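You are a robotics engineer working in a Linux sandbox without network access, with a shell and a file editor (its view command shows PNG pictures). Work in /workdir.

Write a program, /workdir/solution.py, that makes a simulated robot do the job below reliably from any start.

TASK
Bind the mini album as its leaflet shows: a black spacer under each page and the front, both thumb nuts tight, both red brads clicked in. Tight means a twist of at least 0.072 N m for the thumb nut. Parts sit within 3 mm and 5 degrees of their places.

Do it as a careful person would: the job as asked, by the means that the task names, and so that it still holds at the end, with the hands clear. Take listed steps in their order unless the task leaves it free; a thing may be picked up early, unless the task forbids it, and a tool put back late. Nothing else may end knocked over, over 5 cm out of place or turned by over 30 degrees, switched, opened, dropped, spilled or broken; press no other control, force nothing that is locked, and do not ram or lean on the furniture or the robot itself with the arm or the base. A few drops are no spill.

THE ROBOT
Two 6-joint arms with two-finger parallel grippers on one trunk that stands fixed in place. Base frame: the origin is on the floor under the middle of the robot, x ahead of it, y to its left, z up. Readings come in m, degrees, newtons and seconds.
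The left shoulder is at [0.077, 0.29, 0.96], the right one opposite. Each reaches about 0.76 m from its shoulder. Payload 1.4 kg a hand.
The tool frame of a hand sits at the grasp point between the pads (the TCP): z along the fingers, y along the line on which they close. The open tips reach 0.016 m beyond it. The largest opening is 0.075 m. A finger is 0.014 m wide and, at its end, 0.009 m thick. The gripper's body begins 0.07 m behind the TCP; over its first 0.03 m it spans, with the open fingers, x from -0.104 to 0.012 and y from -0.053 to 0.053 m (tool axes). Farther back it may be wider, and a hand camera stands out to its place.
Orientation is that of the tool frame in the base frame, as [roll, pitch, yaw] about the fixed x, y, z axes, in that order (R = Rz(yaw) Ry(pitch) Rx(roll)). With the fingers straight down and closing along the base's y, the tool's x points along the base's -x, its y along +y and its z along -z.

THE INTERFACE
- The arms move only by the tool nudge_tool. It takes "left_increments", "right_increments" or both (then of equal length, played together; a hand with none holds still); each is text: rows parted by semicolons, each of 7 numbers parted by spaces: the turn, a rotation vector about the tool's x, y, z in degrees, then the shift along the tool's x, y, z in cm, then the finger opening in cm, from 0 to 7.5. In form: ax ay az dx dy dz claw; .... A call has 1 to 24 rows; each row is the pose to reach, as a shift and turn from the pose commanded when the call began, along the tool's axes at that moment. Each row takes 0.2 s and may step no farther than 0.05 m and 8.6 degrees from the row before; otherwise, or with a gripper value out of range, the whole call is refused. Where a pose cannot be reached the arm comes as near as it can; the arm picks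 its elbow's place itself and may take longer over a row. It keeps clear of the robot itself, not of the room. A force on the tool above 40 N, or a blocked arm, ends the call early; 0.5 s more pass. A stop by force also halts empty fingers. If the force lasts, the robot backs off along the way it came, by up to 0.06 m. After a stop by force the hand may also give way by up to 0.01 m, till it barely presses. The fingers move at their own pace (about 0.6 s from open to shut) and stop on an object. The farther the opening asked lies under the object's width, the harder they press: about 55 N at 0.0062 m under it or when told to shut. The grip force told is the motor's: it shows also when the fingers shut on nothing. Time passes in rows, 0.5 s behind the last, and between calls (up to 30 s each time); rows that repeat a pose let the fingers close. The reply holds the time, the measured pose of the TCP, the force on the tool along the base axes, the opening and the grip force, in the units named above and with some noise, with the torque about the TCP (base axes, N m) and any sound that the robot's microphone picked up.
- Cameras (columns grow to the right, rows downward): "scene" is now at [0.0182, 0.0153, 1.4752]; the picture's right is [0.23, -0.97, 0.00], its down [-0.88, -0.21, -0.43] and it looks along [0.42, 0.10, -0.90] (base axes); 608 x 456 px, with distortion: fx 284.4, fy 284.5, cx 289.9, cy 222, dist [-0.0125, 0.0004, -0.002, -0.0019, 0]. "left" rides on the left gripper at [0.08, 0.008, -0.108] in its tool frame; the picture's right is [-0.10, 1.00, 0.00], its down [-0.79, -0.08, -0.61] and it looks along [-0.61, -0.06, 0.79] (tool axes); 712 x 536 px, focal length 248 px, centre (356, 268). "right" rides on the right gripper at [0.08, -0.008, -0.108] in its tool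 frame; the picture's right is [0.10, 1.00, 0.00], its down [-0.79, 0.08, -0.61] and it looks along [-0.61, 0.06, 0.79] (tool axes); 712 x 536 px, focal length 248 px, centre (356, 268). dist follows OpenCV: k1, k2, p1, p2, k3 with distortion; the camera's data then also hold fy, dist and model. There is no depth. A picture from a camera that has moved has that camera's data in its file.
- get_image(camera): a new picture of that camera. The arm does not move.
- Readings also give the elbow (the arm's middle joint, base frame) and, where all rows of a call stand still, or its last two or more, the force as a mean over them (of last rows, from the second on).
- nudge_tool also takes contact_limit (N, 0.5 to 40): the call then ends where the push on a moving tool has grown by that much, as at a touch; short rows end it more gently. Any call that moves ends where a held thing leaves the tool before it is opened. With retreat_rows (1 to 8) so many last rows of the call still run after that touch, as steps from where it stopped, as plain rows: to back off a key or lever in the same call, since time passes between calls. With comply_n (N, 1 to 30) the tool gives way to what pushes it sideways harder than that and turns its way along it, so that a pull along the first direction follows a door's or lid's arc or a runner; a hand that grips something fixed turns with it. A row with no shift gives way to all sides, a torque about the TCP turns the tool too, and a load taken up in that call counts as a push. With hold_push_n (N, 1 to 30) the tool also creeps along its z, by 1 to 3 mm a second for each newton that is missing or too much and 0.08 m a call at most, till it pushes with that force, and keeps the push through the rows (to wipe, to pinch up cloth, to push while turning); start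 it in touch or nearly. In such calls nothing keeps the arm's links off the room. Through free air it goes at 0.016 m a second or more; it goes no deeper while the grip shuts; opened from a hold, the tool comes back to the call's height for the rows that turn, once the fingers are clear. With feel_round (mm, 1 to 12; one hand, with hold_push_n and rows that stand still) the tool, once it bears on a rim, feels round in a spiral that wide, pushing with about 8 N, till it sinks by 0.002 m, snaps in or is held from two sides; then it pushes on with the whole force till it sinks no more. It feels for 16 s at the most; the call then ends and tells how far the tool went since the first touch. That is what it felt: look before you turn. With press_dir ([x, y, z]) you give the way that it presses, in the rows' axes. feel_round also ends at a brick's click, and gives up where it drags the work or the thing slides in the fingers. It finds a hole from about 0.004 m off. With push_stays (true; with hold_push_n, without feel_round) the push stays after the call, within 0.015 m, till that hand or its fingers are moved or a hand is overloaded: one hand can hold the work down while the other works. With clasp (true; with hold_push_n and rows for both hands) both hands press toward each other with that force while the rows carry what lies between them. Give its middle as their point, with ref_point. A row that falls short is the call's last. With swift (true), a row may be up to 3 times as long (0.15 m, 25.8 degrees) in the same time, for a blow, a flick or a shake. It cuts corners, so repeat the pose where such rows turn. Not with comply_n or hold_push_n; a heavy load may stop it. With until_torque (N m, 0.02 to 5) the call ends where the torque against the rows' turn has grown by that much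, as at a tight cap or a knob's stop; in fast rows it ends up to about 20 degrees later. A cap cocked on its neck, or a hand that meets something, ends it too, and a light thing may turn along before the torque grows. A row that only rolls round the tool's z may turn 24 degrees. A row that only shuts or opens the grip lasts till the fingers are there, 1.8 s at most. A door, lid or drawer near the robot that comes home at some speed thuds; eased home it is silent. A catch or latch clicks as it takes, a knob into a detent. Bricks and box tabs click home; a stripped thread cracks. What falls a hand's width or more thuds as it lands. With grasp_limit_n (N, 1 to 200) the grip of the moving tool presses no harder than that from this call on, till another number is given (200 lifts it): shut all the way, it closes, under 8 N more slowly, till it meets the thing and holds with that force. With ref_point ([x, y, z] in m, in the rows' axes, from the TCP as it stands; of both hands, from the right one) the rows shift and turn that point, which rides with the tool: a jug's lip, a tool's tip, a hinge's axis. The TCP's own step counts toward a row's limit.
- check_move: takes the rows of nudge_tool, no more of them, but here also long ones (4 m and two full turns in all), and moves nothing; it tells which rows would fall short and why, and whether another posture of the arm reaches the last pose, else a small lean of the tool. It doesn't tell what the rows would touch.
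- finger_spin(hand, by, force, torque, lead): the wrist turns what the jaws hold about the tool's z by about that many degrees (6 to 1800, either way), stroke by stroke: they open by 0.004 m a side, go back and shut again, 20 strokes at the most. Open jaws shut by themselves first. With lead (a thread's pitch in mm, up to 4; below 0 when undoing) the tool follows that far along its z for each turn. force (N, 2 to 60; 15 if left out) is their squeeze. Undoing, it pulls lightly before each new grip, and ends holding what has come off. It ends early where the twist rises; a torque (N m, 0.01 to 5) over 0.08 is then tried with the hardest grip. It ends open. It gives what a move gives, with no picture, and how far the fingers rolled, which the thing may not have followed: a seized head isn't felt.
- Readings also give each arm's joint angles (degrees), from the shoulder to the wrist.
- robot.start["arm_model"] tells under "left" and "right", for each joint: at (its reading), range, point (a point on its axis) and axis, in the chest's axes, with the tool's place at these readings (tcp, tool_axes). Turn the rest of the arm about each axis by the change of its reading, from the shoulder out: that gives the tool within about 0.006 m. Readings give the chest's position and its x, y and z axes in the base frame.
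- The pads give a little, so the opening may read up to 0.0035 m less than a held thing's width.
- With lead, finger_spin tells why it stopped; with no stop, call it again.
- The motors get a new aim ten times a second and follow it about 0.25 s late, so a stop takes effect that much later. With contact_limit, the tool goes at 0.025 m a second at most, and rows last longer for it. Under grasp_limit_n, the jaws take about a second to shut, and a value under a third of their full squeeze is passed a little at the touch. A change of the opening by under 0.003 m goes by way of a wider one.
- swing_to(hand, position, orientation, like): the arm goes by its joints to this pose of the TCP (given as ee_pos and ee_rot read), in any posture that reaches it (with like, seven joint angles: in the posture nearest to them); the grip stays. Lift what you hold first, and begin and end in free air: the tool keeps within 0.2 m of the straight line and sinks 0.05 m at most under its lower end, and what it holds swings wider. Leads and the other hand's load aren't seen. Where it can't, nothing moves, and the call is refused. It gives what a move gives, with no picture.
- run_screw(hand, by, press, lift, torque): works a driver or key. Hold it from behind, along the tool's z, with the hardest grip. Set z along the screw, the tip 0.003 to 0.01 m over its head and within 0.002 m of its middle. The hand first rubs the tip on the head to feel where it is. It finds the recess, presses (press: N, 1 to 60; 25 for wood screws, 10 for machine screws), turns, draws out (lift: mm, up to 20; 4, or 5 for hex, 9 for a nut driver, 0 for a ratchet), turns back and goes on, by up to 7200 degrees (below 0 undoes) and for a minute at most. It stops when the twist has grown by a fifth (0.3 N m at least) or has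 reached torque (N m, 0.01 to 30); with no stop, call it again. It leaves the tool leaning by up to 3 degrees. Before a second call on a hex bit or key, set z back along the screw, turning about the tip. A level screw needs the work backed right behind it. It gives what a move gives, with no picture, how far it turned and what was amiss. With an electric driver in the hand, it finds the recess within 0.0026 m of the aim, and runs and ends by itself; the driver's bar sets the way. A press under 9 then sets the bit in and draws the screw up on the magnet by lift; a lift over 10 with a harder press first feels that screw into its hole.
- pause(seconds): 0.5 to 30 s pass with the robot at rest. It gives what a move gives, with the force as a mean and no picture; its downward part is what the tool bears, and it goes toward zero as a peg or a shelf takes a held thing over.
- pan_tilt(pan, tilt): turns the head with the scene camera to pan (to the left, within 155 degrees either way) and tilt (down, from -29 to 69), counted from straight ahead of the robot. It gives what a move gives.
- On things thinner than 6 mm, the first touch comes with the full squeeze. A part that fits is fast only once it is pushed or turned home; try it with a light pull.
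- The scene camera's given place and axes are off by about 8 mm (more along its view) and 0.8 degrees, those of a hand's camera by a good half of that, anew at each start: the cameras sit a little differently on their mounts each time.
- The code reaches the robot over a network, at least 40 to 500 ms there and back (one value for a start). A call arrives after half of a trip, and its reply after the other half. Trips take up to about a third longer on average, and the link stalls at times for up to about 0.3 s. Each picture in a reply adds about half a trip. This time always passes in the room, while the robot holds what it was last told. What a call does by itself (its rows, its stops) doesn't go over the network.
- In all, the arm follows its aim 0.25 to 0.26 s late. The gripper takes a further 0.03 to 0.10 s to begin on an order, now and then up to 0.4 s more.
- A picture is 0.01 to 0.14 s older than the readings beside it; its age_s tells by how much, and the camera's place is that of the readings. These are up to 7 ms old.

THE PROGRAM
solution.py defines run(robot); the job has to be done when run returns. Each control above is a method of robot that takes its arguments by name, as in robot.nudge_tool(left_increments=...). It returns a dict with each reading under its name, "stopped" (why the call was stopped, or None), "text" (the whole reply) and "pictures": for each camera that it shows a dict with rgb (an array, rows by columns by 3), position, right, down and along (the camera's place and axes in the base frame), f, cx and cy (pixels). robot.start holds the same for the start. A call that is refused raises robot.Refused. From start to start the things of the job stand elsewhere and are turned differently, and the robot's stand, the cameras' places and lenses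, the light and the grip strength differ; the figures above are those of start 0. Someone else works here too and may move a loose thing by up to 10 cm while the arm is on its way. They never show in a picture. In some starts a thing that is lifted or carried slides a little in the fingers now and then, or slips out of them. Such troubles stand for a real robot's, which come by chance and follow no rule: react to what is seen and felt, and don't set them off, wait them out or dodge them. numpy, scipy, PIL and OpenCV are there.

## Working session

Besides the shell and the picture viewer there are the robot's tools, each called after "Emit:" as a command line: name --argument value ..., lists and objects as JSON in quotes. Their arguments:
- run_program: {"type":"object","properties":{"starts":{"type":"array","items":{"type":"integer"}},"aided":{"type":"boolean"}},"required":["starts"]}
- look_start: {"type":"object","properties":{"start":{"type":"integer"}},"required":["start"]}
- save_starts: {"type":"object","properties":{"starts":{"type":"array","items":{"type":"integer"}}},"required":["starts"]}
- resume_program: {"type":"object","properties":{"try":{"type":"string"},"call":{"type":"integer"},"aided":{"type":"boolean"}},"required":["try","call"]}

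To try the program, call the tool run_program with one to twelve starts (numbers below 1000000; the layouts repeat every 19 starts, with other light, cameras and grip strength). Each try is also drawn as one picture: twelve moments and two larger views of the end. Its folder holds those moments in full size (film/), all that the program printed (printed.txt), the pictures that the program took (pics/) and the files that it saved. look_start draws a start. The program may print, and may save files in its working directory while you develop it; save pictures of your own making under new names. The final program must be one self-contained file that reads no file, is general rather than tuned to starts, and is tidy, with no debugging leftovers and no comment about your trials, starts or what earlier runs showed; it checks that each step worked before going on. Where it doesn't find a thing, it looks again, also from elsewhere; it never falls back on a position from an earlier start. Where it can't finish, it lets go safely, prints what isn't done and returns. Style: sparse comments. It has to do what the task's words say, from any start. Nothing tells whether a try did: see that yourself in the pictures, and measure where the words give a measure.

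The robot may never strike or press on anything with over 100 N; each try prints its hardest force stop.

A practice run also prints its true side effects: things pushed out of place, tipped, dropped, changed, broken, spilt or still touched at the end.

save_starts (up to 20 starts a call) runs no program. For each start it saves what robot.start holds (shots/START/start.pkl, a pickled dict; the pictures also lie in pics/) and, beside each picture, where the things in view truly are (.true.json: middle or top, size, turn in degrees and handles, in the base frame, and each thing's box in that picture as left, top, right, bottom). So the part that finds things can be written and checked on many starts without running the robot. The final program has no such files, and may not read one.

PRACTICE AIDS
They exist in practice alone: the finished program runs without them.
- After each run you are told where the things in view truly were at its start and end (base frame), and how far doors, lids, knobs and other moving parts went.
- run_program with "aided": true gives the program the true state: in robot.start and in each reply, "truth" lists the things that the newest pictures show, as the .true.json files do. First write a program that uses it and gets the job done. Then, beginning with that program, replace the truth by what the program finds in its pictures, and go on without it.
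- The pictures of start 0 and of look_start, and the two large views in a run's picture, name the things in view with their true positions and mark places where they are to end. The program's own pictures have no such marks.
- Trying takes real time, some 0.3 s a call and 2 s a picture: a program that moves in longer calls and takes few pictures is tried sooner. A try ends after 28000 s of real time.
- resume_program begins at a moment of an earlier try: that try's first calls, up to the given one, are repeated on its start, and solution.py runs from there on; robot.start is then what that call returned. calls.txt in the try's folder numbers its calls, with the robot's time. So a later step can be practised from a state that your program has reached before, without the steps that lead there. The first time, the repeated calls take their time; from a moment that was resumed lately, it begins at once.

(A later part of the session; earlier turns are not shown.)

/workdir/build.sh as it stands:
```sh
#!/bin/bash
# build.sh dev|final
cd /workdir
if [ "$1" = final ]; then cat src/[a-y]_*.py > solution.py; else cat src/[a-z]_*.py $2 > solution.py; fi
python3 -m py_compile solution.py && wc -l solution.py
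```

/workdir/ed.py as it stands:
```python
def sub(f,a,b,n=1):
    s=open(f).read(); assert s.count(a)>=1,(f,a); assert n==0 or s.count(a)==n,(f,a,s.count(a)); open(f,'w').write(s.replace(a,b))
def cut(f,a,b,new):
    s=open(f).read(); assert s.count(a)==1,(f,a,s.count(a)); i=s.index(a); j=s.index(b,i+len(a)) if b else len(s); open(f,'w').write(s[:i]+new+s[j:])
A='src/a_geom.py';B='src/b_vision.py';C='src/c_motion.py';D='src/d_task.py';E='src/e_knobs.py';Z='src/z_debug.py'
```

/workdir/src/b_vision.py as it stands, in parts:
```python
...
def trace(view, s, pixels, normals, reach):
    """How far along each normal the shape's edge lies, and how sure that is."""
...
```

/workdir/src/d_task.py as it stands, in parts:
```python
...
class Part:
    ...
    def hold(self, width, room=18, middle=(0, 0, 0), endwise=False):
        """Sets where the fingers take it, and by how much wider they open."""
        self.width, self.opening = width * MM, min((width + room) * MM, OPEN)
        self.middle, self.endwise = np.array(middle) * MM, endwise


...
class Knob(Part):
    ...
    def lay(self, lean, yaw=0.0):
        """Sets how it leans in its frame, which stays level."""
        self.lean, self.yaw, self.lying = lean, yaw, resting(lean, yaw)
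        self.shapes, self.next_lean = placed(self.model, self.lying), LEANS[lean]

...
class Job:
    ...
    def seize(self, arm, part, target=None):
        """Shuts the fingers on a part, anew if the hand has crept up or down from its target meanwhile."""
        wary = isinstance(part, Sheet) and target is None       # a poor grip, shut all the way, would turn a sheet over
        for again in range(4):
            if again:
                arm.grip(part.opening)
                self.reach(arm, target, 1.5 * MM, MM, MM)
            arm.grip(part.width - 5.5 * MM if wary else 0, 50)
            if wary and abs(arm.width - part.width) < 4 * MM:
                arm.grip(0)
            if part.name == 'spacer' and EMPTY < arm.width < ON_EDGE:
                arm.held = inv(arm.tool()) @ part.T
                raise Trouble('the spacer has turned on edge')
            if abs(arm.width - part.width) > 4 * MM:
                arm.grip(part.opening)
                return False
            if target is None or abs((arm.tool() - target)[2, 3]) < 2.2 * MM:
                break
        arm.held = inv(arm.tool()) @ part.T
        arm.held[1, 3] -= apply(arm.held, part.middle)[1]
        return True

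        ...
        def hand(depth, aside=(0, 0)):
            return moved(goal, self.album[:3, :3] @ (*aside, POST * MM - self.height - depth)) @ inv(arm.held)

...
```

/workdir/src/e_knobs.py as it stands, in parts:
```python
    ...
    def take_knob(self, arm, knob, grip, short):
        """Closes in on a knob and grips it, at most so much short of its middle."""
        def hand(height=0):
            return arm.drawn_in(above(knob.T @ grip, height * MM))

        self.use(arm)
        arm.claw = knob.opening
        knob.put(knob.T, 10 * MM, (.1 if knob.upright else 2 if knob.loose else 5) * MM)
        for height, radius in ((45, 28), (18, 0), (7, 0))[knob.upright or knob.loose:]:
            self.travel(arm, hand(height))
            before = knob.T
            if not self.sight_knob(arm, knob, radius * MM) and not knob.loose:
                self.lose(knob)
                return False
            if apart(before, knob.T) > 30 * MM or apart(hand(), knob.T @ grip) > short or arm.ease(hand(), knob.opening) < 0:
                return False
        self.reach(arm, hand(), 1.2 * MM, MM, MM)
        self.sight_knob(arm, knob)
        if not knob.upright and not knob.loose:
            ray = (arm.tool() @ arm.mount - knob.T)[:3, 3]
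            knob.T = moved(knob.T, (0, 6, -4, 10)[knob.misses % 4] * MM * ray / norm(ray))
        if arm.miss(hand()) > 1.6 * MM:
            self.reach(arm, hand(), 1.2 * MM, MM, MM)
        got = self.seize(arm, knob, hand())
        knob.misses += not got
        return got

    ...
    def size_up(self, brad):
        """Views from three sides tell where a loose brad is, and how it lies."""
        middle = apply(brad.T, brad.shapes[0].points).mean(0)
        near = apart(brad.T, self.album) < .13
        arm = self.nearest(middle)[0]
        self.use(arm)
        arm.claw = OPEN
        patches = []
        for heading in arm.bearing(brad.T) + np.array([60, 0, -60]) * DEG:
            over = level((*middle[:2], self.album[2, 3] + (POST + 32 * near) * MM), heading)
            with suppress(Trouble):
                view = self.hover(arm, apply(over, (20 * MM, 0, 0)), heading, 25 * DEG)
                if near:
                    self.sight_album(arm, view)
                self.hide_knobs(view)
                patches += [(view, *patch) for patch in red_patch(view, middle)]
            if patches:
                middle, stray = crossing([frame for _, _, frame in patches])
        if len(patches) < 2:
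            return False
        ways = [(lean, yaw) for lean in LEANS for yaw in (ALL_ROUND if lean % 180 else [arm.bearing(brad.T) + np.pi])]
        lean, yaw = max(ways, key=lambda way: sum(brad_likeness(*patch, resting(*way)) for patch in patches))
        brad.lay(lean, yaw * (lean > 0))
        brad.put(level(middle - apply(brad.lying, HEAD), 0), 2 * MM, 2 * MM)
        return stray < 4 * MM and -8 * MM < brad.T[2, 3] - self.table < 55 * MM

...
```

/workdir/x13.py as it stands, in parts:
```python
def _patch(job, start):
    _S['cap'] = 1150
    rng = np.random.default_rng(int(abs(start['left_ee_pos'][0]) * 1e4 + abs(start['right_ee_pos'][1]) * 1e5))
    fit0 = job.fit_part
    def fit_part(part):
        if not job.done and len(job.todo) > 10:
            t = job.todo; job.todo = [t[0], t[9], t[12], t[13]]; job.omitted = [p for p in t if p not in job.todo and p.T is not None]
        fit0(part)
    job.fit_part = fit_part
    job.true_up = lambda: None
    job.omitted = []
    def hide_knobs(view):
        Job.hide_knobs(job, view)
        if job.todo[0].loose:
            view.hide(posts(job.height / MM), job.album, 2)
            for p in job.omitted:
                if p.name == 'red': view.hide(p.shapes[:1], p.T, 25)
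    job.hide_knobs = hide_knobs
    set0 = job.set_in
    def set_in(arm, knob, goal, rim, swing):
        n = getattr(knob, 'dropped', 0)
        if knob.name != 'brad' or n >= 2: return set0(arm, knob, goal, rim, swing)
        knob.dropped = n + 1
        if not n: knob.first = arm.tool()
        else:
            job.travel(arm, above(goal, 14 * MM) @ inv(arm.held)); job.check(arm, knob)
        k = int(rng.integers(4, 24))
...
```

```bash
cd /workdir && cat > an135.sh <<'EOF'
#!/bin/bash
# an135.sh RUN from to
awk -v a=$2 -v b=$3 '$1>=a && $1<=b' runs/$1/trace.txt | grep "DROP\|SIZED\|plan ->\|TROUBLE\|SETDOWN\|enter ->\|find ->\|grip -> w 1[0-9].* f [345]\|grip -> w [0-9]\..* f [345]\|sight_knob -> False\|TRUE\|push_home" | sed 's/ | \[ *[67][0-9][0-9]\..* 757\.\] y-*[0-9]* t0//' | awk '{k=$0; sub(/^ *[0-9]+ +/,"",k)} k ~ /^TRUE/ {if (k==last) next; last=k} k ~ /^plan/ {if (k==lp) next; lp=k} k ~ /^size/ {lp=""} /go TROUBLE/ {next} {print}' | sed 's/  */ /g; s/\[ /[/g; s/ \]/]/g; s/ yaw 0.0 lean 0.0//; s/size_up -> ==== //; s/\. / /g; s/\.\]/]/g; s/-> brad w14 //; s/grip \[[^]]*\] //; s/set_down ==== //' | cut -c1-110 | tr '\n' ';' | fold -w 2000; echo
EOF
chmod +x an135.sh; echo 3; ./an135.sh 039_start3 210 965; echo 5; ./an135.sh 039_start5 252 1152
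```

```text
3
 210 ==== DROP 10; 210 click_in TROUBLE .; 215 TRUE [487 4 753] y134 t91; 215 find -> [491.8 19.6 757.7]; 226 SIZED True [496.7 14.8 750.3] lean 90 yaw 42; 226 plan -> None; 226 plan cost 28 right tilt 20; 256 grip -> w 0.1 f 43.8; 268 TRUE [478 6 752] y150 t91; 275 SIZED True [487.7 17.8 750.8] lean 90 yaw 54; 275 plan cost 46 left tilt 0; 280 click_in TROUBLE the left arm falls short of a pose; 284 find -> [479 24.3 757.5]; 297 SIZED True [487.4 16.5 749] lean 90 yaw 48; 297 plan -> None; 297 plan cost 27 right tilt 20; 329 grip -> w 13.4 f 46.5; 336 grip -> w 13.5 f 48.3; 344 grip -> w 13.1 f 46.3; 363 TRUE [492 23 753] y-131 t180; 370 SIZED True [499.6 30.2 748.4] lean 180 yaw 146; 370 plan cost 54 right tilt -22; 388 sight_knob -> False [500.8 32.3 746.5] sd [0.42 0.31 1.68]; 394 sight_knob -> False [500.8 32.3 746.5] sd [0.42 0.31 1.68]; 415 TRUE [492 20 753] y-116 t180; 422 SIZED True [501.3 28.2 749.4] lean 42 yaw 324; 422 plan -> None; 422 plan cost 17 left tilt 15; 428 sight_knob -> False [501.3 28.2 749.4] sd [10 10 2]; 430 sight_knob -> False [501.3 28.2 749.4] sd [10 10 2]; 436 TRUE [498 16 753] y-117 t180; 436 sight_knob -> False [501.3 28.2 749.4] sd [10 10 2]; 443 grip -> w 2.2 f 56.3; 449 TRUE [499 18 753] y-116 t180; 457 SIZED True [507 26.2 751.5] lean 180 yaw 148; 457 plan cost 58 right tilt -22; 472 sight_knob -> False [507 26.2 751.5] sd [10 10 2]; 478 sight_knob -> False [508.8 27 750.4] sd [0.45 0.31 1.64]; 485 grip -> w 13.4 f 47.1; 496 grip -> w 1.9 f 57.0; 510 TRUE [507 25 753] y-100 t180; 524 SIZED True [515.6 32.6 749.3] lean 180 yaw 149; 524 plan cost 59 right tilt -22; 547 TRUE [508 26 753] y-100 t180; 547 sight_knob -> False [515 35.6 744] sd [0.39 0.26 1.5]; 554 grip -> w 2.0 f 57.3; 569 TRUE [513 30 753] y-100 t180; 582 SIZED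 True [520.9 37.4 750] lean 180 yaw 150; 582 plan cost 65 right tilt -22; 601 sight_knob -> False [522.1 40.3 747.2] sd [0.43 0.31 1.69]; 608 TRUE [514 29 753] y-101 t180; 608 sight_knob -> False [522.1 40.3 747
.2] sd [0.43 0.31 1.69]; 644 SIZED True [521.8 36.9 750.1] lean 180 yaw 151; 644 plan cost 65 right tilt -22; 662 sight_knob -> False [523 39.8 747.5] sd [0.43 0.31 1.68]; 668 sight_knob -> False [523 39.8 747.5] sd [0.43 0.31 1.68]; 674 grip -> w 12.7 f 46.4; 683 grip -> w 0.0 f 43.7; 698 TRUE [516 34 753] y-101 t180; 711 SIZED True [523.9 42.1 747.3] lean 42 yaw 306; 711 plan -> None; 711 plan cost 22 left tilt 20; 735 grip -> w 0.1 f 41.0; 744 TRUE [518 37 753] y-105 t180; 758 SIZED True [525.9 44.5 750.1] lean 180 yaw 150; 758 plan -> None; 758 plan cost 15 left tilt 20; 780 TRUE [520 35 753] y-105 t180; 786 grip -> w 13.4 f 45.3; 788 SETDOWN; 797 TRUE [372 -32 784] y-167 t179; 802 TRUE [372 -37 774] y-167 t179; 820 TRUE [374 -36 775] y-168 t180; 828 SIZED True [381.6 -27.2 770.1] lean 180 yaw 221; 828 plan cost 45 right tilt 50; 844 grip -> w 13.3 f 48.9; 846 SETDOWN; 854 TRUE [375 -36 786] y59 t108; 856 TRUE [374 -33 775] y59 t108; 870 TRUE [376 -32 774] y33 t91; 878 SIZED True [382.5 -20.8 770.4] lean 90 yaw 126; 878 plan cost 31 right tilt 0; 897 grip -> w 14.6 f 46.3; 898 SETDOWN; 907 TRUE [372 -31 781] y-147 t47; 914 TRUE [371 -28 774] y-140 t56; 927 TRUE [361 -29 773] y-105 t44; 935 SIZED True [368.2 -21.3 768.9] lean 42 yaw 228; 935 plan cost 26 right tilt 50; 950 grip -> w 12.8 f 47.0; 958 TRUE [331 -2 786] y-102 t2; 965 ==== DROP 17; 965 click_in TROUBLE .;
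5
 252 grip -> w 0.0 f 3.4; 252 ==== DROP 7; 252 click_in TROUBLE .; 253 grip -> w 0.0 f 3.7; 256 TRUE [525 -81 747] y-124 t0; 256 find -> [518 -90.1 756.9]; 274 SIZED True [523.7 -86.9 747.2] lean 0 yaw 0; 274 plan cost 13 right tilt 15; 290 grip -> w 14.3 f 43.3; 297 TRUE [336 -6 802] y-133 t43; 302 TRUE [334 -1 789] y-137 t59; 308 TRUE [330 2 790] y-138 t62; 311 enter -> NOT IN; 316 TRUE [333 1 793] y-145 t83; 321 TRUE [334 2 791] y-145 t83; 327 TRUE [332 2 791] y-146 t85; 330 enter -> NOT IN; 335 TRUE [330 0 791] y-140 t68; 340 TRUE [329 0 789] y-140 t71; 346 TRUE [329 0 790] y-141 t73; 353 TRUE [333 7 791] y-141 t72; 360 TRUE [332 7 791] y-142 t73; 367 TRUE [331 6 791] y-142 t73; 374 TRUE [331 6 791] y-142 t74; 381 TRUE [334 6 791] y-142 t74; 388 TRUE [329 3 791] y-142 t73; 395 TRUE [330 3 791] y-142 t74; 402 TRUE [330 4 791] y-142 t74; 409 TRUE [330 4 790] y-141 t75; 416 TRUE [331 3 791] y-142 t75; 423 TRUE [339 5 792] y-142 t75; 430 TRUE [331 4 791] y-141 t69; 436 TRUE [333 5 790] y-141 t70; 439 enter -> NOT IN; 442 TRUE [334 4 792] y-145 t84; 447 TRUE [338 3 791] y-145 t81; 453 TRUE [337 -1 792] y-146 t81; 460 TRUE [335 -1 792] y-146 t82; 466 TRUE [334 -1 792] y-146 t82; 472 TRUE [333 -1 792] y-146 t83; 479 TRUE [332 0 792] y-146 t83; 490 TRUE [327 -2 792] y-147 t85; 496 TRUE [327 -2 792] y-147 t84; 503 TRUE [327 -3 792] y-147 t84; 509 TRUE [323 -2 791] y-147 t85; 516 TRUE [330 -3 791] y-148 t87; 523 TRUE [327 -5 793] y-147 t82; 526 enter -> NOT IN; 526 click_in TROUBLE the brad does not find its way in; 527 grip -> w 13.6 f 42.7; 534 TRUE [520 -75 772] y-145 t82; 551 TRUE [548 -92 753] y-75 t180; 563 SIZED True [546.5 -99.7 747] lean 180 yaw 205; 563 plan -> None; 563 plan cost 14 right tilt 15; 592 TRUE [540 -92 753] y-63 t180; 605 SIZED True [539.1 -100.2 747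] lean 180 yaw 202; 605 plan -> None; 605 plan cost 13 right tilt 15; 618 grip -> w 13.2 f 47.6; 620 SETDOWN; 626 TRUE [370 -32 785] y-116 t179; 630 TRUE [372 -31 776] y-115 t179; 644 TRUE [372 -31 775]
 y-116 t180; 652 SIZED True [371.4 -34.2 770.4] lean 180 yaw 221; 652 plan cost 44 right tilt 50; 667 grip -> w 0.0 f 45.5; 674 TRUE [457 -20 753] y-144 t91; 681 SIZED False [368.7 -36.5 770.4] lean 180 yaw 221; 688 find -> [430 -39 772.9]; 698 SIZED True [453.9 -27.6 750.4] lean 90 yaw 306; 698 plan -> None; 698 plan cost 70 right tilt 0; 712 grip -> w 13.0 f 48.0; 716 grip -> w 14.5 f 43.2; 718 SETDOWN; 724 TRUE [369 -30 783] y-95 t92; 728 TRUE [371 -29 776] y-106 t83; 738 TRUE [373 -30 774] y-101 t91; 746 SIZED True [374.3 -32.5 769.9] lean 90 yaw 348; 746 plan cost 30 right tilt 0; 759 grip -> w 13.6 f 46.6; 761 SETDOWN; 767 TRUE [368 -32 781] y-126 t44; 770 TRUE [370 -32 776] y-126 t44; 783 TRUE [371 -32 773] y-126 t44; 790 SIZED True [371.1 -34.2 769.5] lean 42 yaw 0; 790 plan cost 27 right tilt 8; 805 grip -> w 13.4 f 49.2; 814 TRUE [336 -6 783] y-47 t4; 818 TRUE [336 -8 774] y-47 t4; 825 TRUE [332 -3 771] y-48 t5; 825 enter -> in; 832 plan cost 32 right tilt 52; 848 grip -> w 13.1 f 48.9; 856 grip -> w 0.0 f 45.5; 856 ==== DROP 7; 856 click_in TROUBLE .; 858 grip -> w 0.0 f 45.1; 861 TRUE [575 -100 753] y-151 t91; 861 find -> [567.1 -109 757.6]; 866 TRUE [334 -2 769] y-48 t0 | [575 -100 753] y-151 t91; 872 TRUE [575 -100 753] y-151 t91; 878 SIZED True [571.1 -104.2 749.1] lean 90 yaw 120; 878 plan -> None; 878 plan cost 41 left tilt 44; 909 grip -> w 13.1 f 47.0; 911 SETDOWN; 917 TRUE [334 -2 769] y-48 t0 | [369 -36 785] y151 t92; 920 TRUE [334 -2 769] y-48 t0 | [370 -39 774] y152 t91; 939 TRUE [333 -2 769] y-48 t0 | [367 -40 774] y153 t91; 946 SIZED True [366.4 -40.1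 769.7] lean 90 yaw 72; 946 plan cost 30 right tilt 0; 960 grip -> w 13.4 f 46.9; 962 SETDOWN; 970 TRUE [333 -2 769] y-48 t0 | [371 -32 786] y131 t42; 974 TRUE [333 -2 769] y-48 t0 | [369 -31 775] y131 t43; 987 TRUE [333 -2 769] y-48 t0 | [368 -31 773] y129 t44; 995 SIZED True [367.5 -32.6 769.5] lean 42 yaw 0; 995 plan cost 27 right tilt 8; 1006 grip -> w 13.1 f 48.9; 1010 grip -> w 14.3 f 44.1
; 1015 click_in TROUBLE the right arm was stopped: stopped in row 4 (right hand): the held thing left the tool;; 1020 TRUE [333 -2 769] y-48 t0 | [86 -159 53] y-148 t91; 1036 TRUE [333 -2 769] y-48 t0; 1046 find -> None; 1074 find -> None; 1102 find -> None; 1131 TRUE [333 -2 769] y-48 t0 | [86 -159 53] y-148 t91; 1131 find -> None; 1133 TRUE [333 -2 769] y-48 t0;
```

```bash
cd /workdir && echo 2; ./an135.sh 039_start2 798 1160 | sed 's/TRUE \[33[0-9] -*[0-9] 769\] y[-0-9]* t0 | /T /g'; echo 6; ./an135.sh 039_start6 575 1152 | sed 's/TRUE \[33[0-9] -*[0-9] 769\] y[-0-9]* t0 | /T /g' | cut -c1-1800; echo 4;  ./an135.sh 039_start4 294 700 | cut -c1-1800
```

```text
2
 798 grip -> w 0.0 f 42.5; 798 ==== DROP 19; 798 click_in TROUBLE .; 799 grip -> w 0.0 f 42.2; 803 T [505 -96 754] y110 t162; 803 find -> [500.1 -83 748.1]; 820 SIZED True [511.5 -80.5 735.8] lean 42 yaw 126; 820 plan cost 25 right tilt -12; 844 grip -> w 0.0 f 36.8; 852 T [511 -99 754] y122 t150; 864 SIZED True [515.4 -82.2 736.4] lean 42 yaw 168; 864 plan cost 28 right tilt 40; 873 T [506 -97 754] y121 t166; 877 T [506 -99 753] y121 t180; 884 grip -> w 0.0 f 39.8; 905 SIZED True [512.6 -82.3 737.7] lean 180 yaw 206; 905 plan -> None; 905 plan cost 12 right tilt 15; 926 grip -> w 0.0 f 39.9; 946 SIZED True [512.3 -82.2 737.4] lean 180 yaw 206; 946 plan -> None; 946 plan cost 12 right tilt 15; 965 grip -> w 0.0 f 39.7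; 973 T [502 -94 753] y130 t180; 985 SIZED True [509 -77.4 737.2] lean 180 yaw 206; 985 plan -> None; 985 plan cost 12 right tilt 15; 998 grip -> w 13.2 f 55.1; 999 SETDOWN; 1006 T [375 -30 786] y103 t179; 1009 T [373 -32 775] y103 t178; 1022 T [373 -32 775] y103 t180; 1030 SIZED True [379.4 -15.8 760.6] lean 180 yaw 222; 1030 plan cost 45 right tilt 50; 1047 grip -> w 13.7 f 55.4; 1049 SETDOWN; 1057 T [369 -31 784] y-131 t108; 1059 T [369 -30 775] y-131 t108; 1071 T [370 -30 774] y-122 t91; 1078 SIZED True [377.9 -15.1 760.3] lean 90 yaw 342; 1078 plan cost 30 right tilt 0; 1092 grip -> w 14.1 f 54.6; 1094 SETDOWN; 1101 T [373 -30 788] y-73 t45; 1103 T [371 -31 775] y-74 t45; 1116 T [362 -32 773] y-70 t44; 1124 SIZED True [368.6 -16.6 759] lean 42 yaw 0; 1124 plan cost 27 right tilt 8; 1137 grip -> w 13.0 f 55.2; 1145 T [398 -67 782] y-62 t2; 1149 TRUE [334 0 769] y176 t0 
| [400 -67 774] y-64 t2;
6
 575 grip -> w 0.0 f 36.6; 575 ==== DROP 12; 575 click_in TROUBLE .; 577 grip -> w 0.0 f 37.3; 580 T [540 -99 768] y132 t180; 580 find -> [553.4 -91 747.3]; 600 SIZED True [548.5 -91.4 751.2] lean 180 yaw 203; 600 plan cost 44 right tilt 50; 627 grip -> w 12.9 f 50.9; 629 SETDOWN; 637 T [373 -35 792] y35 t106; 640 T [374 -32 781] y36 t107; 656 T [413 42 753] y-59 t180; 664 SIZED False [380.3 -28.4 758.2] lean 0 yaw 0; 671 find -> [400.4 25.1 761.7]; 687 SIZED True [419.3 45.6 736.5] lean 180 yaw 141; 687 plan -> None; 687 plan cost 9 left tilt 0; 710 grip -> w 2.3 f 51.4; 717 T [417 47 753] y-62 t180; 726 SIZED True [423.7 52.9 736.9] lean 180 yaw 145; 726 plan cost 47 right tilt -22; 741 sight_knob -> False [423.7 52.9 736.9] sd [10 10 2]; 744 sight_knob -> False [423.7 52.9 736.9] sd [10 10 2]; 750 sight_knob -> False [423.7 52.9 736.9] sd [10 10 2]; 757 grip -> w 13.3 f 50.7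; 765 grip -> w 0.0 f 35.8; 778 T [417 51 753] y-60 t180; 787 SIZED True [423.9 57.1 737.3] lean 180 yaw 146; 787 plan cost 48 right tilt -22; 802 sight_knob -> False [423.9 57.1 737.3] sd [10 10 2]; 804 sight_knob -> False [423.9 57.1 737.3] sd [10 10 2]; 807 sight_knob -> False [423.9 57.1 737.3] sd [10 10 2]; 810 grip -> w 13.2 f 50.9; 812 SETDOWN; 822 T [370 -30 787] y124 t108; 828 T [369 -31 778] y124 t108; 842 T [367 -31 774] y92 t91; 851 SIZED True [376.5 -25 758.5] lean 90 yaw 6; 851 plan cost 31 right tilt 0; 866 grip -> w 14.4 f 50.9; 868 SETDOWN; 874 T [371 -33 785] y36 t44; 879 T [370 -35 776] y47 t38; 898 T [443 72 753] y-177 t91; 906 SIZED False [408.9 8.8 758.2] lean 0 yaw 0; 919 find -> [429.1 53.6 762.3]; 935 SIZED False [429.1 53.6 762.3] lean 0 yaw 0; 948 find -> [429.1 54.1 761.7
]; 964 SIZED False [429.1 54.1 761.7] lean 0 yaw 0; 1018 find -> None; 1065 find -> None; 1113 find -> None;
4
 294 ==== DROP 12; 294 click_in TROUBLE .; 299 TRUE [463 -3 751] y-137 t44; 299 find -> [472.5 6.9 756.3]; 311 SIZED True [483 -3.1 747.8] lean 42 yaw 324; 311 plan cost 37 left tilt 8; 334 grip -> w 13.1 f 46.9; 344 grip -> w 13.0 f 47.7; 352 grip -> w 13.2 f 48.9; 359 grip TROUBLE the left arm was stopped: stopped in row 2 (left hand): the held thing left the tool; the co; 359 click_in TROUBLE the left arm was stopped: stopped in row 2 (left hand): the held thing left the tool; th; 365 TRUE [338 62 753] y-56 t91; 372 find -> [341.4 30.6 771.2]; 388 SIZED True [356 58 746] lean 90 yaw 210; 388 plan -> None; 388 plan cost 70 left tilt 0; 407 grip -> w 9.1 f 48.1; 414 TRUE [339 63 752] y-55 t91; 422 SIZED True [356.4 62.8 747.4] lean 90 yaw 210; 422 plan -> None; 422 plan cost 68 left tilt 15; 438 grip -> w 14.9 f 50.3; 440 SETDOWN; 445 TRUE [370 -31 788] y-62 t62; 450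 TRUE [372 -30 775] y-61 t62; 468 TRUE [366 -24 774] y-57 t92; 477 SIZED True [383.9 -24.9 768.7] lean 90 yaw 216; 477 plan cost 31 right tilt 50; 493 grip -> w 11.9 f 47.2; 495 SETDOWN; 502 TRUE [376 -33 783] y-55 t43; 505 TRUE [374 -32 773] y-54 t43; 520 TRUE [374 -32 773] y-59 t45; 528 SIZED True [392.2 -30.5 767.7] lean 42 yaw 156; 528 plan cost 32 right tilt 25; 544 grip -> w 13.3 f 47.7; 556 TRUE [336 -8 783] y124 t2; 562 TRUE [337 -4 775] y124 t2; 568 TRUE [331 -1 771] y124 t3; 571 enter -> NOT IN; 573 TRUE [336 -6 782] y124 t2; 578 TRUE [338 -4 774] y124 t1; 585 TRUE [331 -1 771] y124 t2; 588 enter -> NOT IN; 589 TRUE [332 -3 782] y124 t2; 594 TRUE [336 -3 774] y123 t1; 601 TRUE [331 -1 771] y123 t2; 604 enter -> NOT IN; 606 TRUE [333 -5 781] y124 t2; 611 TRUE [336 -4 774] y124 t2; 618 TRUE [332 0 771] y124 t2; 621 enter -> NOT IN; 621 click_in TROUBLE the brad does not find its way in; 622 grip -> 
 grip -> w 13.2 f 47.1; 677 TRUE [334 -7 785] y-48 t2; 682 TRUE [332 -8 775] y-48 t2; 689 TRUE [331 -2 774] y-48 t2; 696 TRUE [332 -1 771] y-47 t3; 696 enter -> in;
```

```bash
cd /workdir && awk '$1>=556 && $1<=590' runs/039_start4/trace.txt | grep -v "walnut\|learn\|TRUE" | cut -c1-190 | head -50
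```

```text
  556    go -> [353.  -2. 801.] x1 off [-1.43 -2.35 -1.61] [-0.6   0.36 -0.05] F [-1.6, -2.0, 0.8] w 13.3
  556      lock [0.   0.   2.75] 0.66
  556      o081 red 0.5 14 [-0.01  0.01  0.26 -0.   -0.    0.  ] 
  556    check -> [ 7.28 -3.19 15.05] rz 798.4
  559    go -> [353.  -2. 791.] x1 off [ 0.74 -0.5  -0.6 ] [ 0.16 -0.1   0.21] F [-0.4, 0.1, 0.3] w 13.3
  562    play -> None off [0.43 0.33 1.09] [-0.4  -0.01 -0.15] F [-2.4, -5.2, 3.4] M [0.04, -0.03, -0.04] w 13.3 f 2.6 
  562      lock [0.  0.  2.5] 0.68
  562      o082 red 0.47 15 [-0.01 -0.    0.26  0.   -0.    0.  ] 
  562    check -> [5.49 0.53 9.2 ] rz 789.3
  562    feel sway [2.5 2.5]
  568    play -> None off [-0.6  -0.98 -2.84] [-0.1   0.51  0.19] F [-0.2, -3.8, 1.2] M [0.02, -0.05, 0.02] w 13.3 f 2.4 
  568      lock [ 0.  0. -2.] 0.73
  568      o083 red 0.43 14 [ 0.01  0.   -0.43 -0.    0.01 -0.  ] 
  568    check -> [-0.78 -0.65  3.37] rz 786.4
  571    go -> [348.   2. 796.] x1 off [0.47 2.33 2.09] [ 0.32 -0.29  0.03] F [0.6, 0.5, -1.0] w 13.3
  571   enter -> NOT IN
  571   enter brad
  573    go -> [353.  -2. 798.] x1 off [ 0.25 -0.91  0.64] [ 0.19  0.13 -0.13] F [1.2, 5.4, -1.3] w 13.3
  573      lock [0.   0.   2.75] 0.65
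  573      o084 red 0.64 14 [-0.   -0.    0.08  0.    0.   -0.  ] 
  573    check -> [ 6.72 -0.77 17.58] rz 798.4
  576    go -> [353.  -2. 788.] x1 off [ 2.12 -1.01  1.42] [-0.5  -0.72 -0.15] F [1.9, 4.2, 0.7] w 13.3
  578    play -> None off [0.57 0.27 2.56] [ 0.14 -0.78  0.04] F [-1.9, -3.5, 6.7] M [-0.04, -0.02, -0.08] w 13.3 f 2.6 
  578      lock [0.   0.   1.75] 0.67
  578      o085 red 0.4 15 [ 0.02  0.   -0.64 -0.    0.01 -0.  ] 
  578    check -> [ 7.    1.04 10.38] rz 788.1
  578    feel sway [2.5 2.5]
  585    play -> None off [-0.31 -0.69 -2.16] [-0.25  0.11  0.3 ] F [0.5, -2.2, 3.1] M [0.07, -0.02, 0.06] w 13.3 f 2.4 
  585      lock [ 0.    0.   -3.25] 0.76
  585      o086 red 0.5 14 [ 0.01  0.01 -0.53 -0.    0.01 -0.  ] 
  585    check -> [-0.64 -0.88  4.02] rz 786.0
  588    go -> [348.   2. 797.] x1 off [ 0.39  0.07 -2.44] [-0.13 -0.2  -0.18] F [2.0, 0.5, -1.9] w 13.3
  588   enter -> NOT IN
  588   enter brad
  589    go -> [353.  -2. 798.] x1 off [-2.67  0.57  1.42] [0.15 0.52 0.39] F [2.2, 4.6, -1.7] w 13.3
  589      lock [0.   0.   2.75] 0.67
  589      o087 red 0.79 14 [ 0.01 -0.   -0.37  0.    0.01  0.  ] 
  589    check -> [ 2.19 -1.83 17.96] rz 798.4
```

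```bash
cd /workdir && cat > p30.py <<'EOF'
from ed import *
sub(E, "got = self.seize(arm, knob, hand())", "got = self.seize(arm, knob, None if knob.loose else hand())")
sub(D, "wary = isinstance(part, Sheet) and target is None       # a poor grip, shut all the way, would turn a sheet over",
       "wary = target is None                   # a poor grip, shut all the way, would turn a fallen thing over")
sub(E, """        brad.lay(lean, yaw * (lean > 0))
""", """        brad.lay(lean, yaw * (lean > 0))
        brad.hold(brad.breadth, 13)
""")
EOF
python3 p30.py && python3 - <<'EOF'
s=open('/workdir/x13.py').read()
i=s.index("    fit0 = job.fit_part"); j=s.index("    set0 = job.set_in")
s=s[:i]+s[j:]
s=s.replace("_S['cap'] = 1150","_S['cap'] = 2300").replace("n >= 2:", "n >= len(job.todo):")
open('/workdir/x14.py','w').write(s)
EOF
head -12 x14.py; ./build.sh dev x14.py
```

```text
def _patch(job, start):
    _S['cap'] = 2300
    rng = np.random.default_rng(int(abs(start['left_ee_pos'][0]) * 1e4 + abs(start['right_ee_pos'][1]) * 1e5))
    set0 = job.set_in
    def set_in(arm, knob, goal, rim, swing):
        n = getattr(knob, 'dropped', 0)
        if knob.name != 'brad' or n >= len(job.todo): return set0(arm, knob, goal, rim, swing)
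        knob.dropped = n + 1
        if not n: knob.first = arm.tool()
        else:
            job.travel(arm, above(goal, 14 * MM) @ inv(arm.held)); job.check(arm, knob)
2383 solution.py
```

Emit:
run_program --starts '[10,11,12,13,14,15]' --aided true

```text
start 10: the program ran to its end; ended at 1812 s after 862 calls; force stops 0; side effects: none; picture: runs/040_start10/film.png
truly, at the start (base frame, m): spacer strip middle [0.419, 0.139, 0.76], turned 46.0 degrees; album page middle [0.272, 0.096, 0.761], turned -131.0 degrees; spacer strip middle [0.453, 0.107, 0.76], turned 46.0 degrees; album page middle [0.58, -0.195, 0.761], turned 60.0 degrees; spacer strip middle [0.486, 0.074, 0.76], turned 46.0 degrees; album page middle [0.502, -0.15, 0.761], turned 60.0 degrees; spacer strip middle [0.52, 0.041, 0.76], turned 46.0 degrees; album page middle [0.205, 0.155, 0.761], turned -131.0 degrees; spacer strip middle [0.553, 0.008, 0.76], turned 46.0 degrees; album front middle [0.334, 0.24, 0.759], turned -71.0 degrees; thumb nut middle [0.572, -0.059, 0.752], turned -159.0 degrees; berry brad middle [0.611, -0.017, 0.757], turned -118.0 degrees; thumb nut middle [0.666, -0.131, 0.752], turned -109.0 degrees; berry brad middle [0.656, -0.04, 0.757], turned -118.0 degrees; page rest middle [0.238, 0.125, 0.751], turned -41.0 degrees; cover rest middle [0.334, 0.24, 0.751], turned 19.0 degrees
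truly, at the end (base frame, m): spacer strip middle [0.391, -0.012, 0.786], turned -45.0 degrees; album page middle [0.376, -0.026, 0.767], turned -45.0 degrees; spacer strip middle [0.391, -0.012, 0.78], turned -45.0 degrees; album page middle [0.377, -0.027, 0.773], turned -45.0 degrees; spacer strip middle [0.391, -0.012, 0.774], turned -45.0 degrees; album page middle [0.376, -0.026, 0.779], turned -46.0 degrees; spacer strip middle [0.391, -0.011, 0.768], turned -45.0 degrees; album page middle [0.376, -0.026, 0.784], turned -45.0 degrees; spacer strip middle [0.391, -0.012, 0.762], turned -45.0 degrees; album front middle [0.377, -0.026, 0.789], turned -45.0 degrees; thumb nut middle [0.419, -0.04, 0.797], turned 143.0 degrees; berry brad middle [0.333, -0.001, 0.793], turned -61.0 degrees; thumb nut middle [0.363, 0.017, 0.797], turned -166.0 degrees; berry brad middle [0.402, -0.07, 0.793], turned -115.0 degrees; red gift box right lid wing middle [0.205, 0.432, 0.746], turned to 0.0 degrees (shut 90.0, open 0.0); red gift box right inner wall middle [0.145, 0.279, 0.746], turned to 0.0 degrees (shut 90.0, open 0.0)
truly, parts that move: red gift box right lid wing turns from 90 (shut) to 0 (open) degrees: 0 at the start, 0 to 0 on the way, 0 at the end; red gift box right inner wall turns from 90 (shut) to 0 (open) degrees: 0 at the start, 0 to 0 on the way, 0 at the end; red gift box right back ear turns from 90 (shut) to 0 (open) degrees: 0 at the start, 0 to 0 on the way, 0 at the end
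DROP 16 1285; .
DROP 14 1416; .
DROP 14 1717; .
The album is bound.

start 11: the program ran to its end; ended at 1596 s after 881 calls; force stops 0; side effects: none; picture: runs/040_start11/film.png
truly, at the start (base frame, m): spacer strip middle [0.419, 0.136, 0.76], turned 44.0 degrees; album page middle [0.252, 0.111, 0.761], turned -153.0 degrees; spacer strip middle [0.451, 0.102, 0.76], turned 44.0 degrees; album page middle [0.595, -0.194, 0.761], turned 43.0 degrees; spacer strip middle [0.484, 0.068, 0.76], turned 44.0 degrees; album page middle [0.534, -0.128, 0.761], turned 43.0 degrees; spacer strip middle [0.516, 0.034, 0.76], turned 44.0 degrees; album page middle [0.21, 0.191, 0.761], turned -153.0 degrees; spacer strip middle [0.548, 0.0, 0.76], turned 44.0 degrees; album front middle [0.332, 0.254, 0.759], turned -50.0 degrees; thumb nut middle [0.618, -0.07, 0.752], turned -150.0 degrees; berry brad middle [0.698, -0.014, 0.757], turned -128.0 degrees; thumb nut middle [0.622, 0.015, 0.752], turned -125.0 degrees; berry brad middle [0.737, -0.045, 0.757], turned -128.0 degrees; cover rest middle [0.332, 0.254, 0.751], turned 40.0 degrees; album back middle [0.377, -0.026, 0.778], turned -45.0 degrees
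truly, at the end (base frame, m): spacer strip middle [0.392, -0.012, 0.786], turned -46.0 degrees; album page middle [0.376, -0.026, 0.767], turned -45.0 degrees; spacer strip middle [0.391, -0.012, 0.78], turned -45.0 degrees; album page middle [0.376, -0.025, 0.773], turned -46.0 degrees; spacer strip middle [0.391, -0.011, 0.774], turned -46.0 degrees; album page middle [0.377, -0.026, 0.779], turned -45.0 degrees; spacer strip middle [0.391, -0.012, 0.768], turned -45.0 degrees; album page middle [0.376, -0.026, 0.785], turned -45.0 degrees; spacer strip middle [0.391, -0.011, 0.762], turned -45.0 degrees; album front middle [0.377, -0.027, 0.789], turned -45.0 degrees; thumb nut middle [0.419, -0.04, 0.797], turned 149.0 degrees; berry brad middle [0.333, -0.001, 0.793], turned 142.0 degrees; thumb nut middle [0.363, 0.017, 0.797], turned -169.0 degrees; berry brad middle [0.402, -0.071, 0.793], turned -44.0 degrees; red gift box right lid wing middle [0.205, 0.432, 0.746], turned to 0.0 degrees (shut 90.0, open 0.0); cover rest middle [0.332, 0.254, 0.751], turned 40.0 degrees
truly, parts that move: red gift box right lid wing turns from 90 (shut) to 0 (open) degrees: 0 at the start, 0 to 0 on the way, 0 at the end; red gift box right inner wall turns from 90 (shut) to 0 (open) degrees: 0 at the start, 0 to 0 on the way, 0 at the end; red gift box lid turns from 90 (shut) to 0 (open) degrees: -0 at the start, -0 to -0 on the way, -0 at the end
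DROP 19 1100; .
DROP 17 1203; .
DROP 4 1415; .
The album is bound.

start 12: the program ran to its end; ended at 1727 s after 861 calls; force stops 0; side effects: none; picture: runs/040_start12/film.png
truly, at the start (base frame, m): spacer strip middle [0.425, 0.152, 0.76], turned 44.0 degrees; album page middle [0.27, 0.079, 0.761], turned -139.0 degrees; spacer strip middle [0.457, 0.118, 0.76], turned 44.0 degrees; album page middle [0.604, -0.207, 0.761], turned 50.0 degrees; spacer strip middle [0.49, 0.084, 0.76], turned 44.0 degrees; album page middle [0.534, -0.149, 0.761], turned 50.0 degrees; spacer strip middle [0.522, 0.051, 0.76], turned 44.0 degrees; album page middle [0.211, 0.147, 0.761], turned -139.0 degrees; spacer strip middle [0.555, 0.017, 0.76], turned 44.0 degrees; album front middle [0.319, 0.282, 0.759], turned -50.0 degrees; thumb nut middle [0.582, -0.047, 0.752], turned -137.0 degrees; berry brad middle [0.614, -0.009, 0.757], turned -141.0 degrees; thumb nut middle [0.672, -0.133, 0.752], turned -141.0 degrees; berry brad middle [0.646, -0.048, 0.757], turned -141.0 degrees; page rest middle [0.24, 0.113, 0.751], turned -49.0 degrees; album back middle [0.377, -0.026, 0.778], turned -45.0 degrees
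truly, at the end (base frame, m): album page middle [0.376, -0.026, 0.767], turned -45.0 degrees; album page middle [0.376, -0.026, 0.773], turned -45.0 degrees; album page middle [0.376, -0.026, 0.779], turned -45.0 degrees; album page middle [0.376, -0.026, 0.785], turned -45.0 degrees; album front middle [0.376, -0.027, 0.789], turned -45.0 degrees; thumb nut middle [0.419, -0.04, 0.797], turned 159.0 degrees; berry brad middle [0.333, -0.001, 0.793], turned -83.0 degrees; thumb nut middle [0.363, 0.017, 0.797], turned 163.0 degrees; berry brad middle [0.402, -0.071, 0.793], turned 165.0 degrees; red gift box right lid wing middle [0.205, 0.432, 0.746], turned to 0.0 degrees (shut 90.0, open 0.0); cover rest middle [0.319, 0.282, 0.751], turned 40.0 degrees; red gift box lid middle [0.14, 0.494, 0.746], turned to -0.0 degrees (shut 90.0, open 0.0); red gift box tuck flap middle [0.19, 0.543, 0.746], turned to -0.0 degrees (shut 90.0, open 0.0); page rest middle [0.24, 0.113, 0.751], turned -49.0 degrees; red gift box left back ear middle [0.016, 0.511, 0.746], turned to 0.0 degrees (shut 90.0, open 0.0); red gift box left front ear middle [-0.087, 0.408, 0.746], turned to -0.0 degrees (shut 90.0, open 0.0)
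truly, parts that move: red gift box right lid wing turns from 90 (shut) to 0 (open) degrees: 0 at the start, 0 to 0 on the way, 0 at the end; red gift box right inner wall turns from 90 (shut) to 0 (open) degrees: 0 at the start, 0 to 0 on the way, 0 at the end; red gift box right outer wall turns from 90 (shut) to 0 (open) degrees: -0 at the start, -0 to -0 on the way, -0 at the end; red gift box lid turns from 90 (shut) to 0 (open) degrees: -0 at the start, -0 to -0 on the way, -0 at the end; red gift box tuck flap turns from 90 (shut) to 0 (open) degrees: -0 at the start, -0 to -0 on the way, -0 at the end; red gift box left back ear turns from 90 (shut) to 0 (open) degrees: 0 at the start, 0 to 0 on the way, 0 at the end; red gift box left front ear turns from 90 (shut) to 0 (open) degrees: -0 at the start, -0 to -0 on the way, -0 at the end
DROP 8 1195; .
DROP 12 1255; .
DROP 22 1578; .
The album is bound.

start 13: the program ran to its end; ended at 1310 s after 768 calls; force stops 0; side effects: none; picture: runs/040_start13/film.png
truly, at the start (base frame, m): spacer strip middle [0.432, 0.13, 0.76], turned 46.0 degrees; album page middle [0.29, 0.128, 0.761], turned -134.0 degrees; spacer strip middle [0.466, 0.098, 0.76], turned 46.0 degrees; album page middle [0.557, -0.209, 0.761], turned 39.0 degrees; spacer strip middle [0.5, 0.065, 0.76], turned 46.0 degrees; album page middle [0.501, -0.139, 0.761], turned 39.0 degrees; spacer strip middle [0.533, 0.032, 0.76], turned 46.0 degrees; album page middle [0.225, 0.19, 0.761], turned -134.0 degrees; spacer strip middle [0.567, 0.0, 0.76], turned 46.0 degrees; album front middle [0.319, 0.278, 0.759], turned -54.0 degrees; thumb nut middle [0.6, -0.106, 0.752], turned -142.0 degrees; berry brad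 middle [0.645, -0.053, 0.757], turned -129.0 degrees; thumb nut middle [0.67, -0.162, 0.752], turned -112.0 degrees; berry brad middle [0.683, -0.084, 0.757], turned -129.0 degrees; page rest middle [0.258, 0.159, 0.751], turned -44.0 degrees; album back middle [0.377, -0.026, 0.778], turned -45.0 degrees
truly, at the end (base frame, m): spacer strip middle [0.391, -0.013, 0.786], turned -45.0 degrees; album page middle [0.377, -0.027, 0.767], turned -45.0 degrees; spacer strip middle [0.391, -0.013, 0.78], turned -45.0 degrees; album page middle [0.377, -0.027, 0.773], turned -45.0 degrees; spacer strip middle [0.391, -0.012, 0.774], turned -45.0 degrees; album page middle [0.377, -0.027, 0.779], turned -45.0 degrees; spacer strip middle [0.391, -0.012, 0.768], turned -45.0 degrees; album page middle [0.377, -0.027, 0.785], turned -45.0 degrees; spacer strip middle [0.391, -0.012, 0.762], turned -45.0 degrees; album front middle [0.377, -0.027, 0.789], turned -45.0 degrees; thumb nut middle [0.42, -0.04, 0.797], turned 152.0 degrees; berry brad middle [0.333, -0.001, 0.793], turned 27.0 degrees; thumb nut middle [0.363, 0.016, 0.797], turned -163.0 degrees; berry brad middle [0.402, -0.071, 0.793], turned 114.0 degrees; red gift box right lid wing middle [0.205, 0.432, 0.746], turned to 0.0 degrees (shut 90.0, open 0.0); cover rest middle [0.319, 0.278, 0.751], turned 36.0 degrees
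truly, parts that move: red gift box right lid wing turns from 90 (shut) to 0 (open) degrees: 0 at the start, 0 to 0 on the way, 0 at the end; red gift box right inner wall turns from 90 (shut) to 0 (open) degrees: 0 at the start, 0 to 0 on the way, 0 at the end; red gift box lid turns from 90 (shut) to 0 (open) degrees: -0 at the start, -0 to -0 on the way, -0 at the end; red gift box tuck flap turns from 90 (shut) to 0 (open) degrees: -0 at the start, -0 to -0 on the way, -0 at the end; red gift box right wall top turns from 90 (shut) to 0 (open) degrees: -0 at the start, -0 to -0 on the way, -0 at the end; red gift box right back ear turns from 90 (shut) to 0 (open) degrees: 0 at the start, 0 to 0 on the way, 0 at the end
DROP 21 990; .
DROP 19 1032; .
DROP 19 1172; .
The album is bound.

start 14: the program ran to its end; ended at 1648 s after 910 calls; force stops 0; side effects: none; picture: runs/040_start14/film.png
truly, at the start (base frame, m): spacer strip middle [0.407, 0.134, 0.76], turned 49.0 degrees; album page middle [0.279, 0.135, 0.761], turned -137.0 degrees; spacer strip middle [0.443, 0.104, 0.76], turned 49.0 degrees; album page middle [0.577, -0.221, 0.761], turned 32.0 degrees; spacer strip middle [0.478, 0.073, 0.76], turned 49.0 degrees; album page middle [0.53, -0.144, 0.761], turned 32.0 degrees; spacer strip middle [0.514, 0.042, 0.76], turned 49.0 degrees; album page middle [0.218, 0.201, 0.761], turned -137.0 degrees; spacer strip middle [0.549, 0.011, 0.76], turned 49.0 degrees; album front middle [0.317, 0.271, 0.759], turned -51.0 degrees; thumb nut middle [0.484, -0.076, 0.752], turned -151.0 degrees; berry brad middle [0.69, -0.048, 0.757], turned -144.0 degrees; thumb nut middle [0.602, -0.07, 0.752], turned -110.0 degrees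; berry brad middle [0.719, -0.088, 0.757], turned -144.0 degrees; page rest middle [0.248, 0.168, 0.751], turned -47.0 degrees; album back middle [0.377, -0.026, 0.778], turned -45.0 degrees
truly, at the end (base frame, m): spacer strip middle [0.391, -0.012, 0.786], turned -45.0 degrees; album page middle [0.377, -0.026, 0.767], turned -45.0 degrees; spacer strip middle [0.392, -0.012, 0.78], turned -45.0 degrees; album page middle [0.376, -0.026, 0.773], turned -45.0 degrees; spacer strip middle [0.392, -0.012, 0.774], turned -45.0 degrees; album page middle [0.377, -0.027, 0.779], turned -45.0 degrees; spacer strip middle [0.391, -0.012, 0.768], turned -45.0 degrees; album page middle [0.377, -0.027, 0.785], turned -45.0 degrees; spacer strip middle [0.391, -0.012, 0.762], turned -45.0 degrees; album front middle [0.377, -0.027, 0.789], turned -45.0 degrees; thumb nut middle [0.42, -0.04, 0.797], turned 154.0 degrees; berry brad middle [0.333, -0.001, 0.793], turned -169.0 degrees; thumb nut middle [0.363, 0.016, 0.797], turned -135.0 degrees; berry brad middle [0.402, -0.07, 0.793], turned -159.0 degrees; red gift box right lid wing middle [0.205, 0.432, 0.746], turned to 0.0 degrees (shut 90.0, open 0.0); cover rest middle [0.317, 0.271, 0.751], turned 39.0 degrees
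truly, parts that move: red gift box right lid wing turns from 90 (shut) to 0 (open) degrees: 0 at the start, 0 to 0 on the way, 0 at the end; red gift box right inner wall turns from 90 (shut) to 0 (open) degrees: 0 at the start, 0 to 0 on the way, 0 at the end; red gift box lid turns from 90 (shut) to 0 (open) degrees: -0 at the start, -0 to -0 on the way, -0 at the end; red gift box right back ear turns from 90 (shut) to 0 (open) degrees: 0 at the start, 0 to 0 on the way, 0 at the end
the spacer is not seen in the fingers
DROP 17 1122; .
DROP 8 1176; .
DROP 13 1297; .
the brad does not find its way in
The album is bound.

start 15: the program ran to its end; ended at 1659 s after 945 calls; force stops 0; side effects: none; picture: runs/040_start15/film.png
truly, at the start (base frame, m): spacer strip middle [0.407, 0.148, 0.76], turned 49.0 degrees; album page middle [0.271, 0.14, 0.761], turned -133.0 degrees; spacer strip middle [0.442, 0.117, 0.76], turned 49.0 degrees; album page middle [0.594, -0.196, 0.761], turned 41.0 degrees; spacer strip middle [0.477, 0.086, 0.76], turned 49.0 degrees; album page middle [0.534, -0.128, 0.761], turned 41.0 degrees; spacer strip middle [0.512, 0.055, 0.76], turned 49.0 degrees; album page middle [0.205, 0.202, 0.761], turned -133.0 degrees; spacer strip middle [0.548, 0.024, 0.76], turned 49.0 degrees; album front middle [0.326, 0.277, 0.759], turned -48.0 degrees; thumb nut middle [0.598, -0.027, 0.752], turned -140.0 degrees; berry brad middle [0.662, -0.107, 0.757], turned -116.0 degrees; thumb nut middle [0.616, -0.067, 0.752], turned -106.0 degrees; berry brad middle [0.707, -0.129, 0.757], turned -116.0 degrees; page rest middle [0.238, 0.171, 0.751], turned -43.0 degrees; cover rest middle [0.326, 0.277, 0.751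], turned 42.0 degrees
truly, at the end (base frame, m): spacer strip middle [0.391, -0.012, 0.786], turned -45.0 degrees; album page middle [0.377, -0.025, 0.767], turned -45.0 degrees; spacer strip middle [0.392, -0.011, 0.78], turned -45.0 degrees; album page middle [0.377, -0.026, 0.773], turned -45.0 degrees; spacer strip middle [0.391, -0.011, 0.774], turned -45.0 degrees; album page middle [0.377, -0.026, 0.779], turned -45.0 degrees; spacer strip middle [0.392, -0.011, 0.768], turned -45.0 degrees; album page middle [0.377, -0.026, 0.784], turned -45.0 degrees; spacer strip middle [0.392, -0.011, 0.762], turned -45.0 degrees; album front middle [0.377, -0.026, 0.789], turned -45.0 degrees; thumb nut middle [0.42, -0.039, 0.797], turned 121.0 degrees; berry brad middle [0.333, -0.001, 0.793], turned -169.0 degrees; thumb nut middle [0.363, 0.017, 0.797], turned 165.0 degrees; berry brad middle [0.403, -0.07, 0.793], turned 110.0 degrees; red gift box right lid wing middle [0.205, 0.432, 0.746], turned to 0.0 degrees (shut 90.0, open 0.0); cover rest middle [0.326, 0.277, 0.751], turned 42.0 degrees
truly, parts that move: red gift box right lid wing turns from 90 (shut) to 0 (open) degrees: 0 at the start, 0 to 0 on the way, 0 at the end; red gift box lid turns from 90 (shut) to 0 (open) degrees: -0 at the start, -0 to -0 on the way, -0 at the end; red gift box right inner wall turns from 90 (shut) to 0 (open) degrees: 0 at the start, 0 to 0 on the way, 0 at the end; red gift box right back ear turns from 90 (shut) to 0 (open) degrees: 0 at the start, 0 to 0 on the way, 0 at the end
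DROP 13 1075; .
DROP 18 1256; .
DROP 18 1430; .
The album is bound.
```

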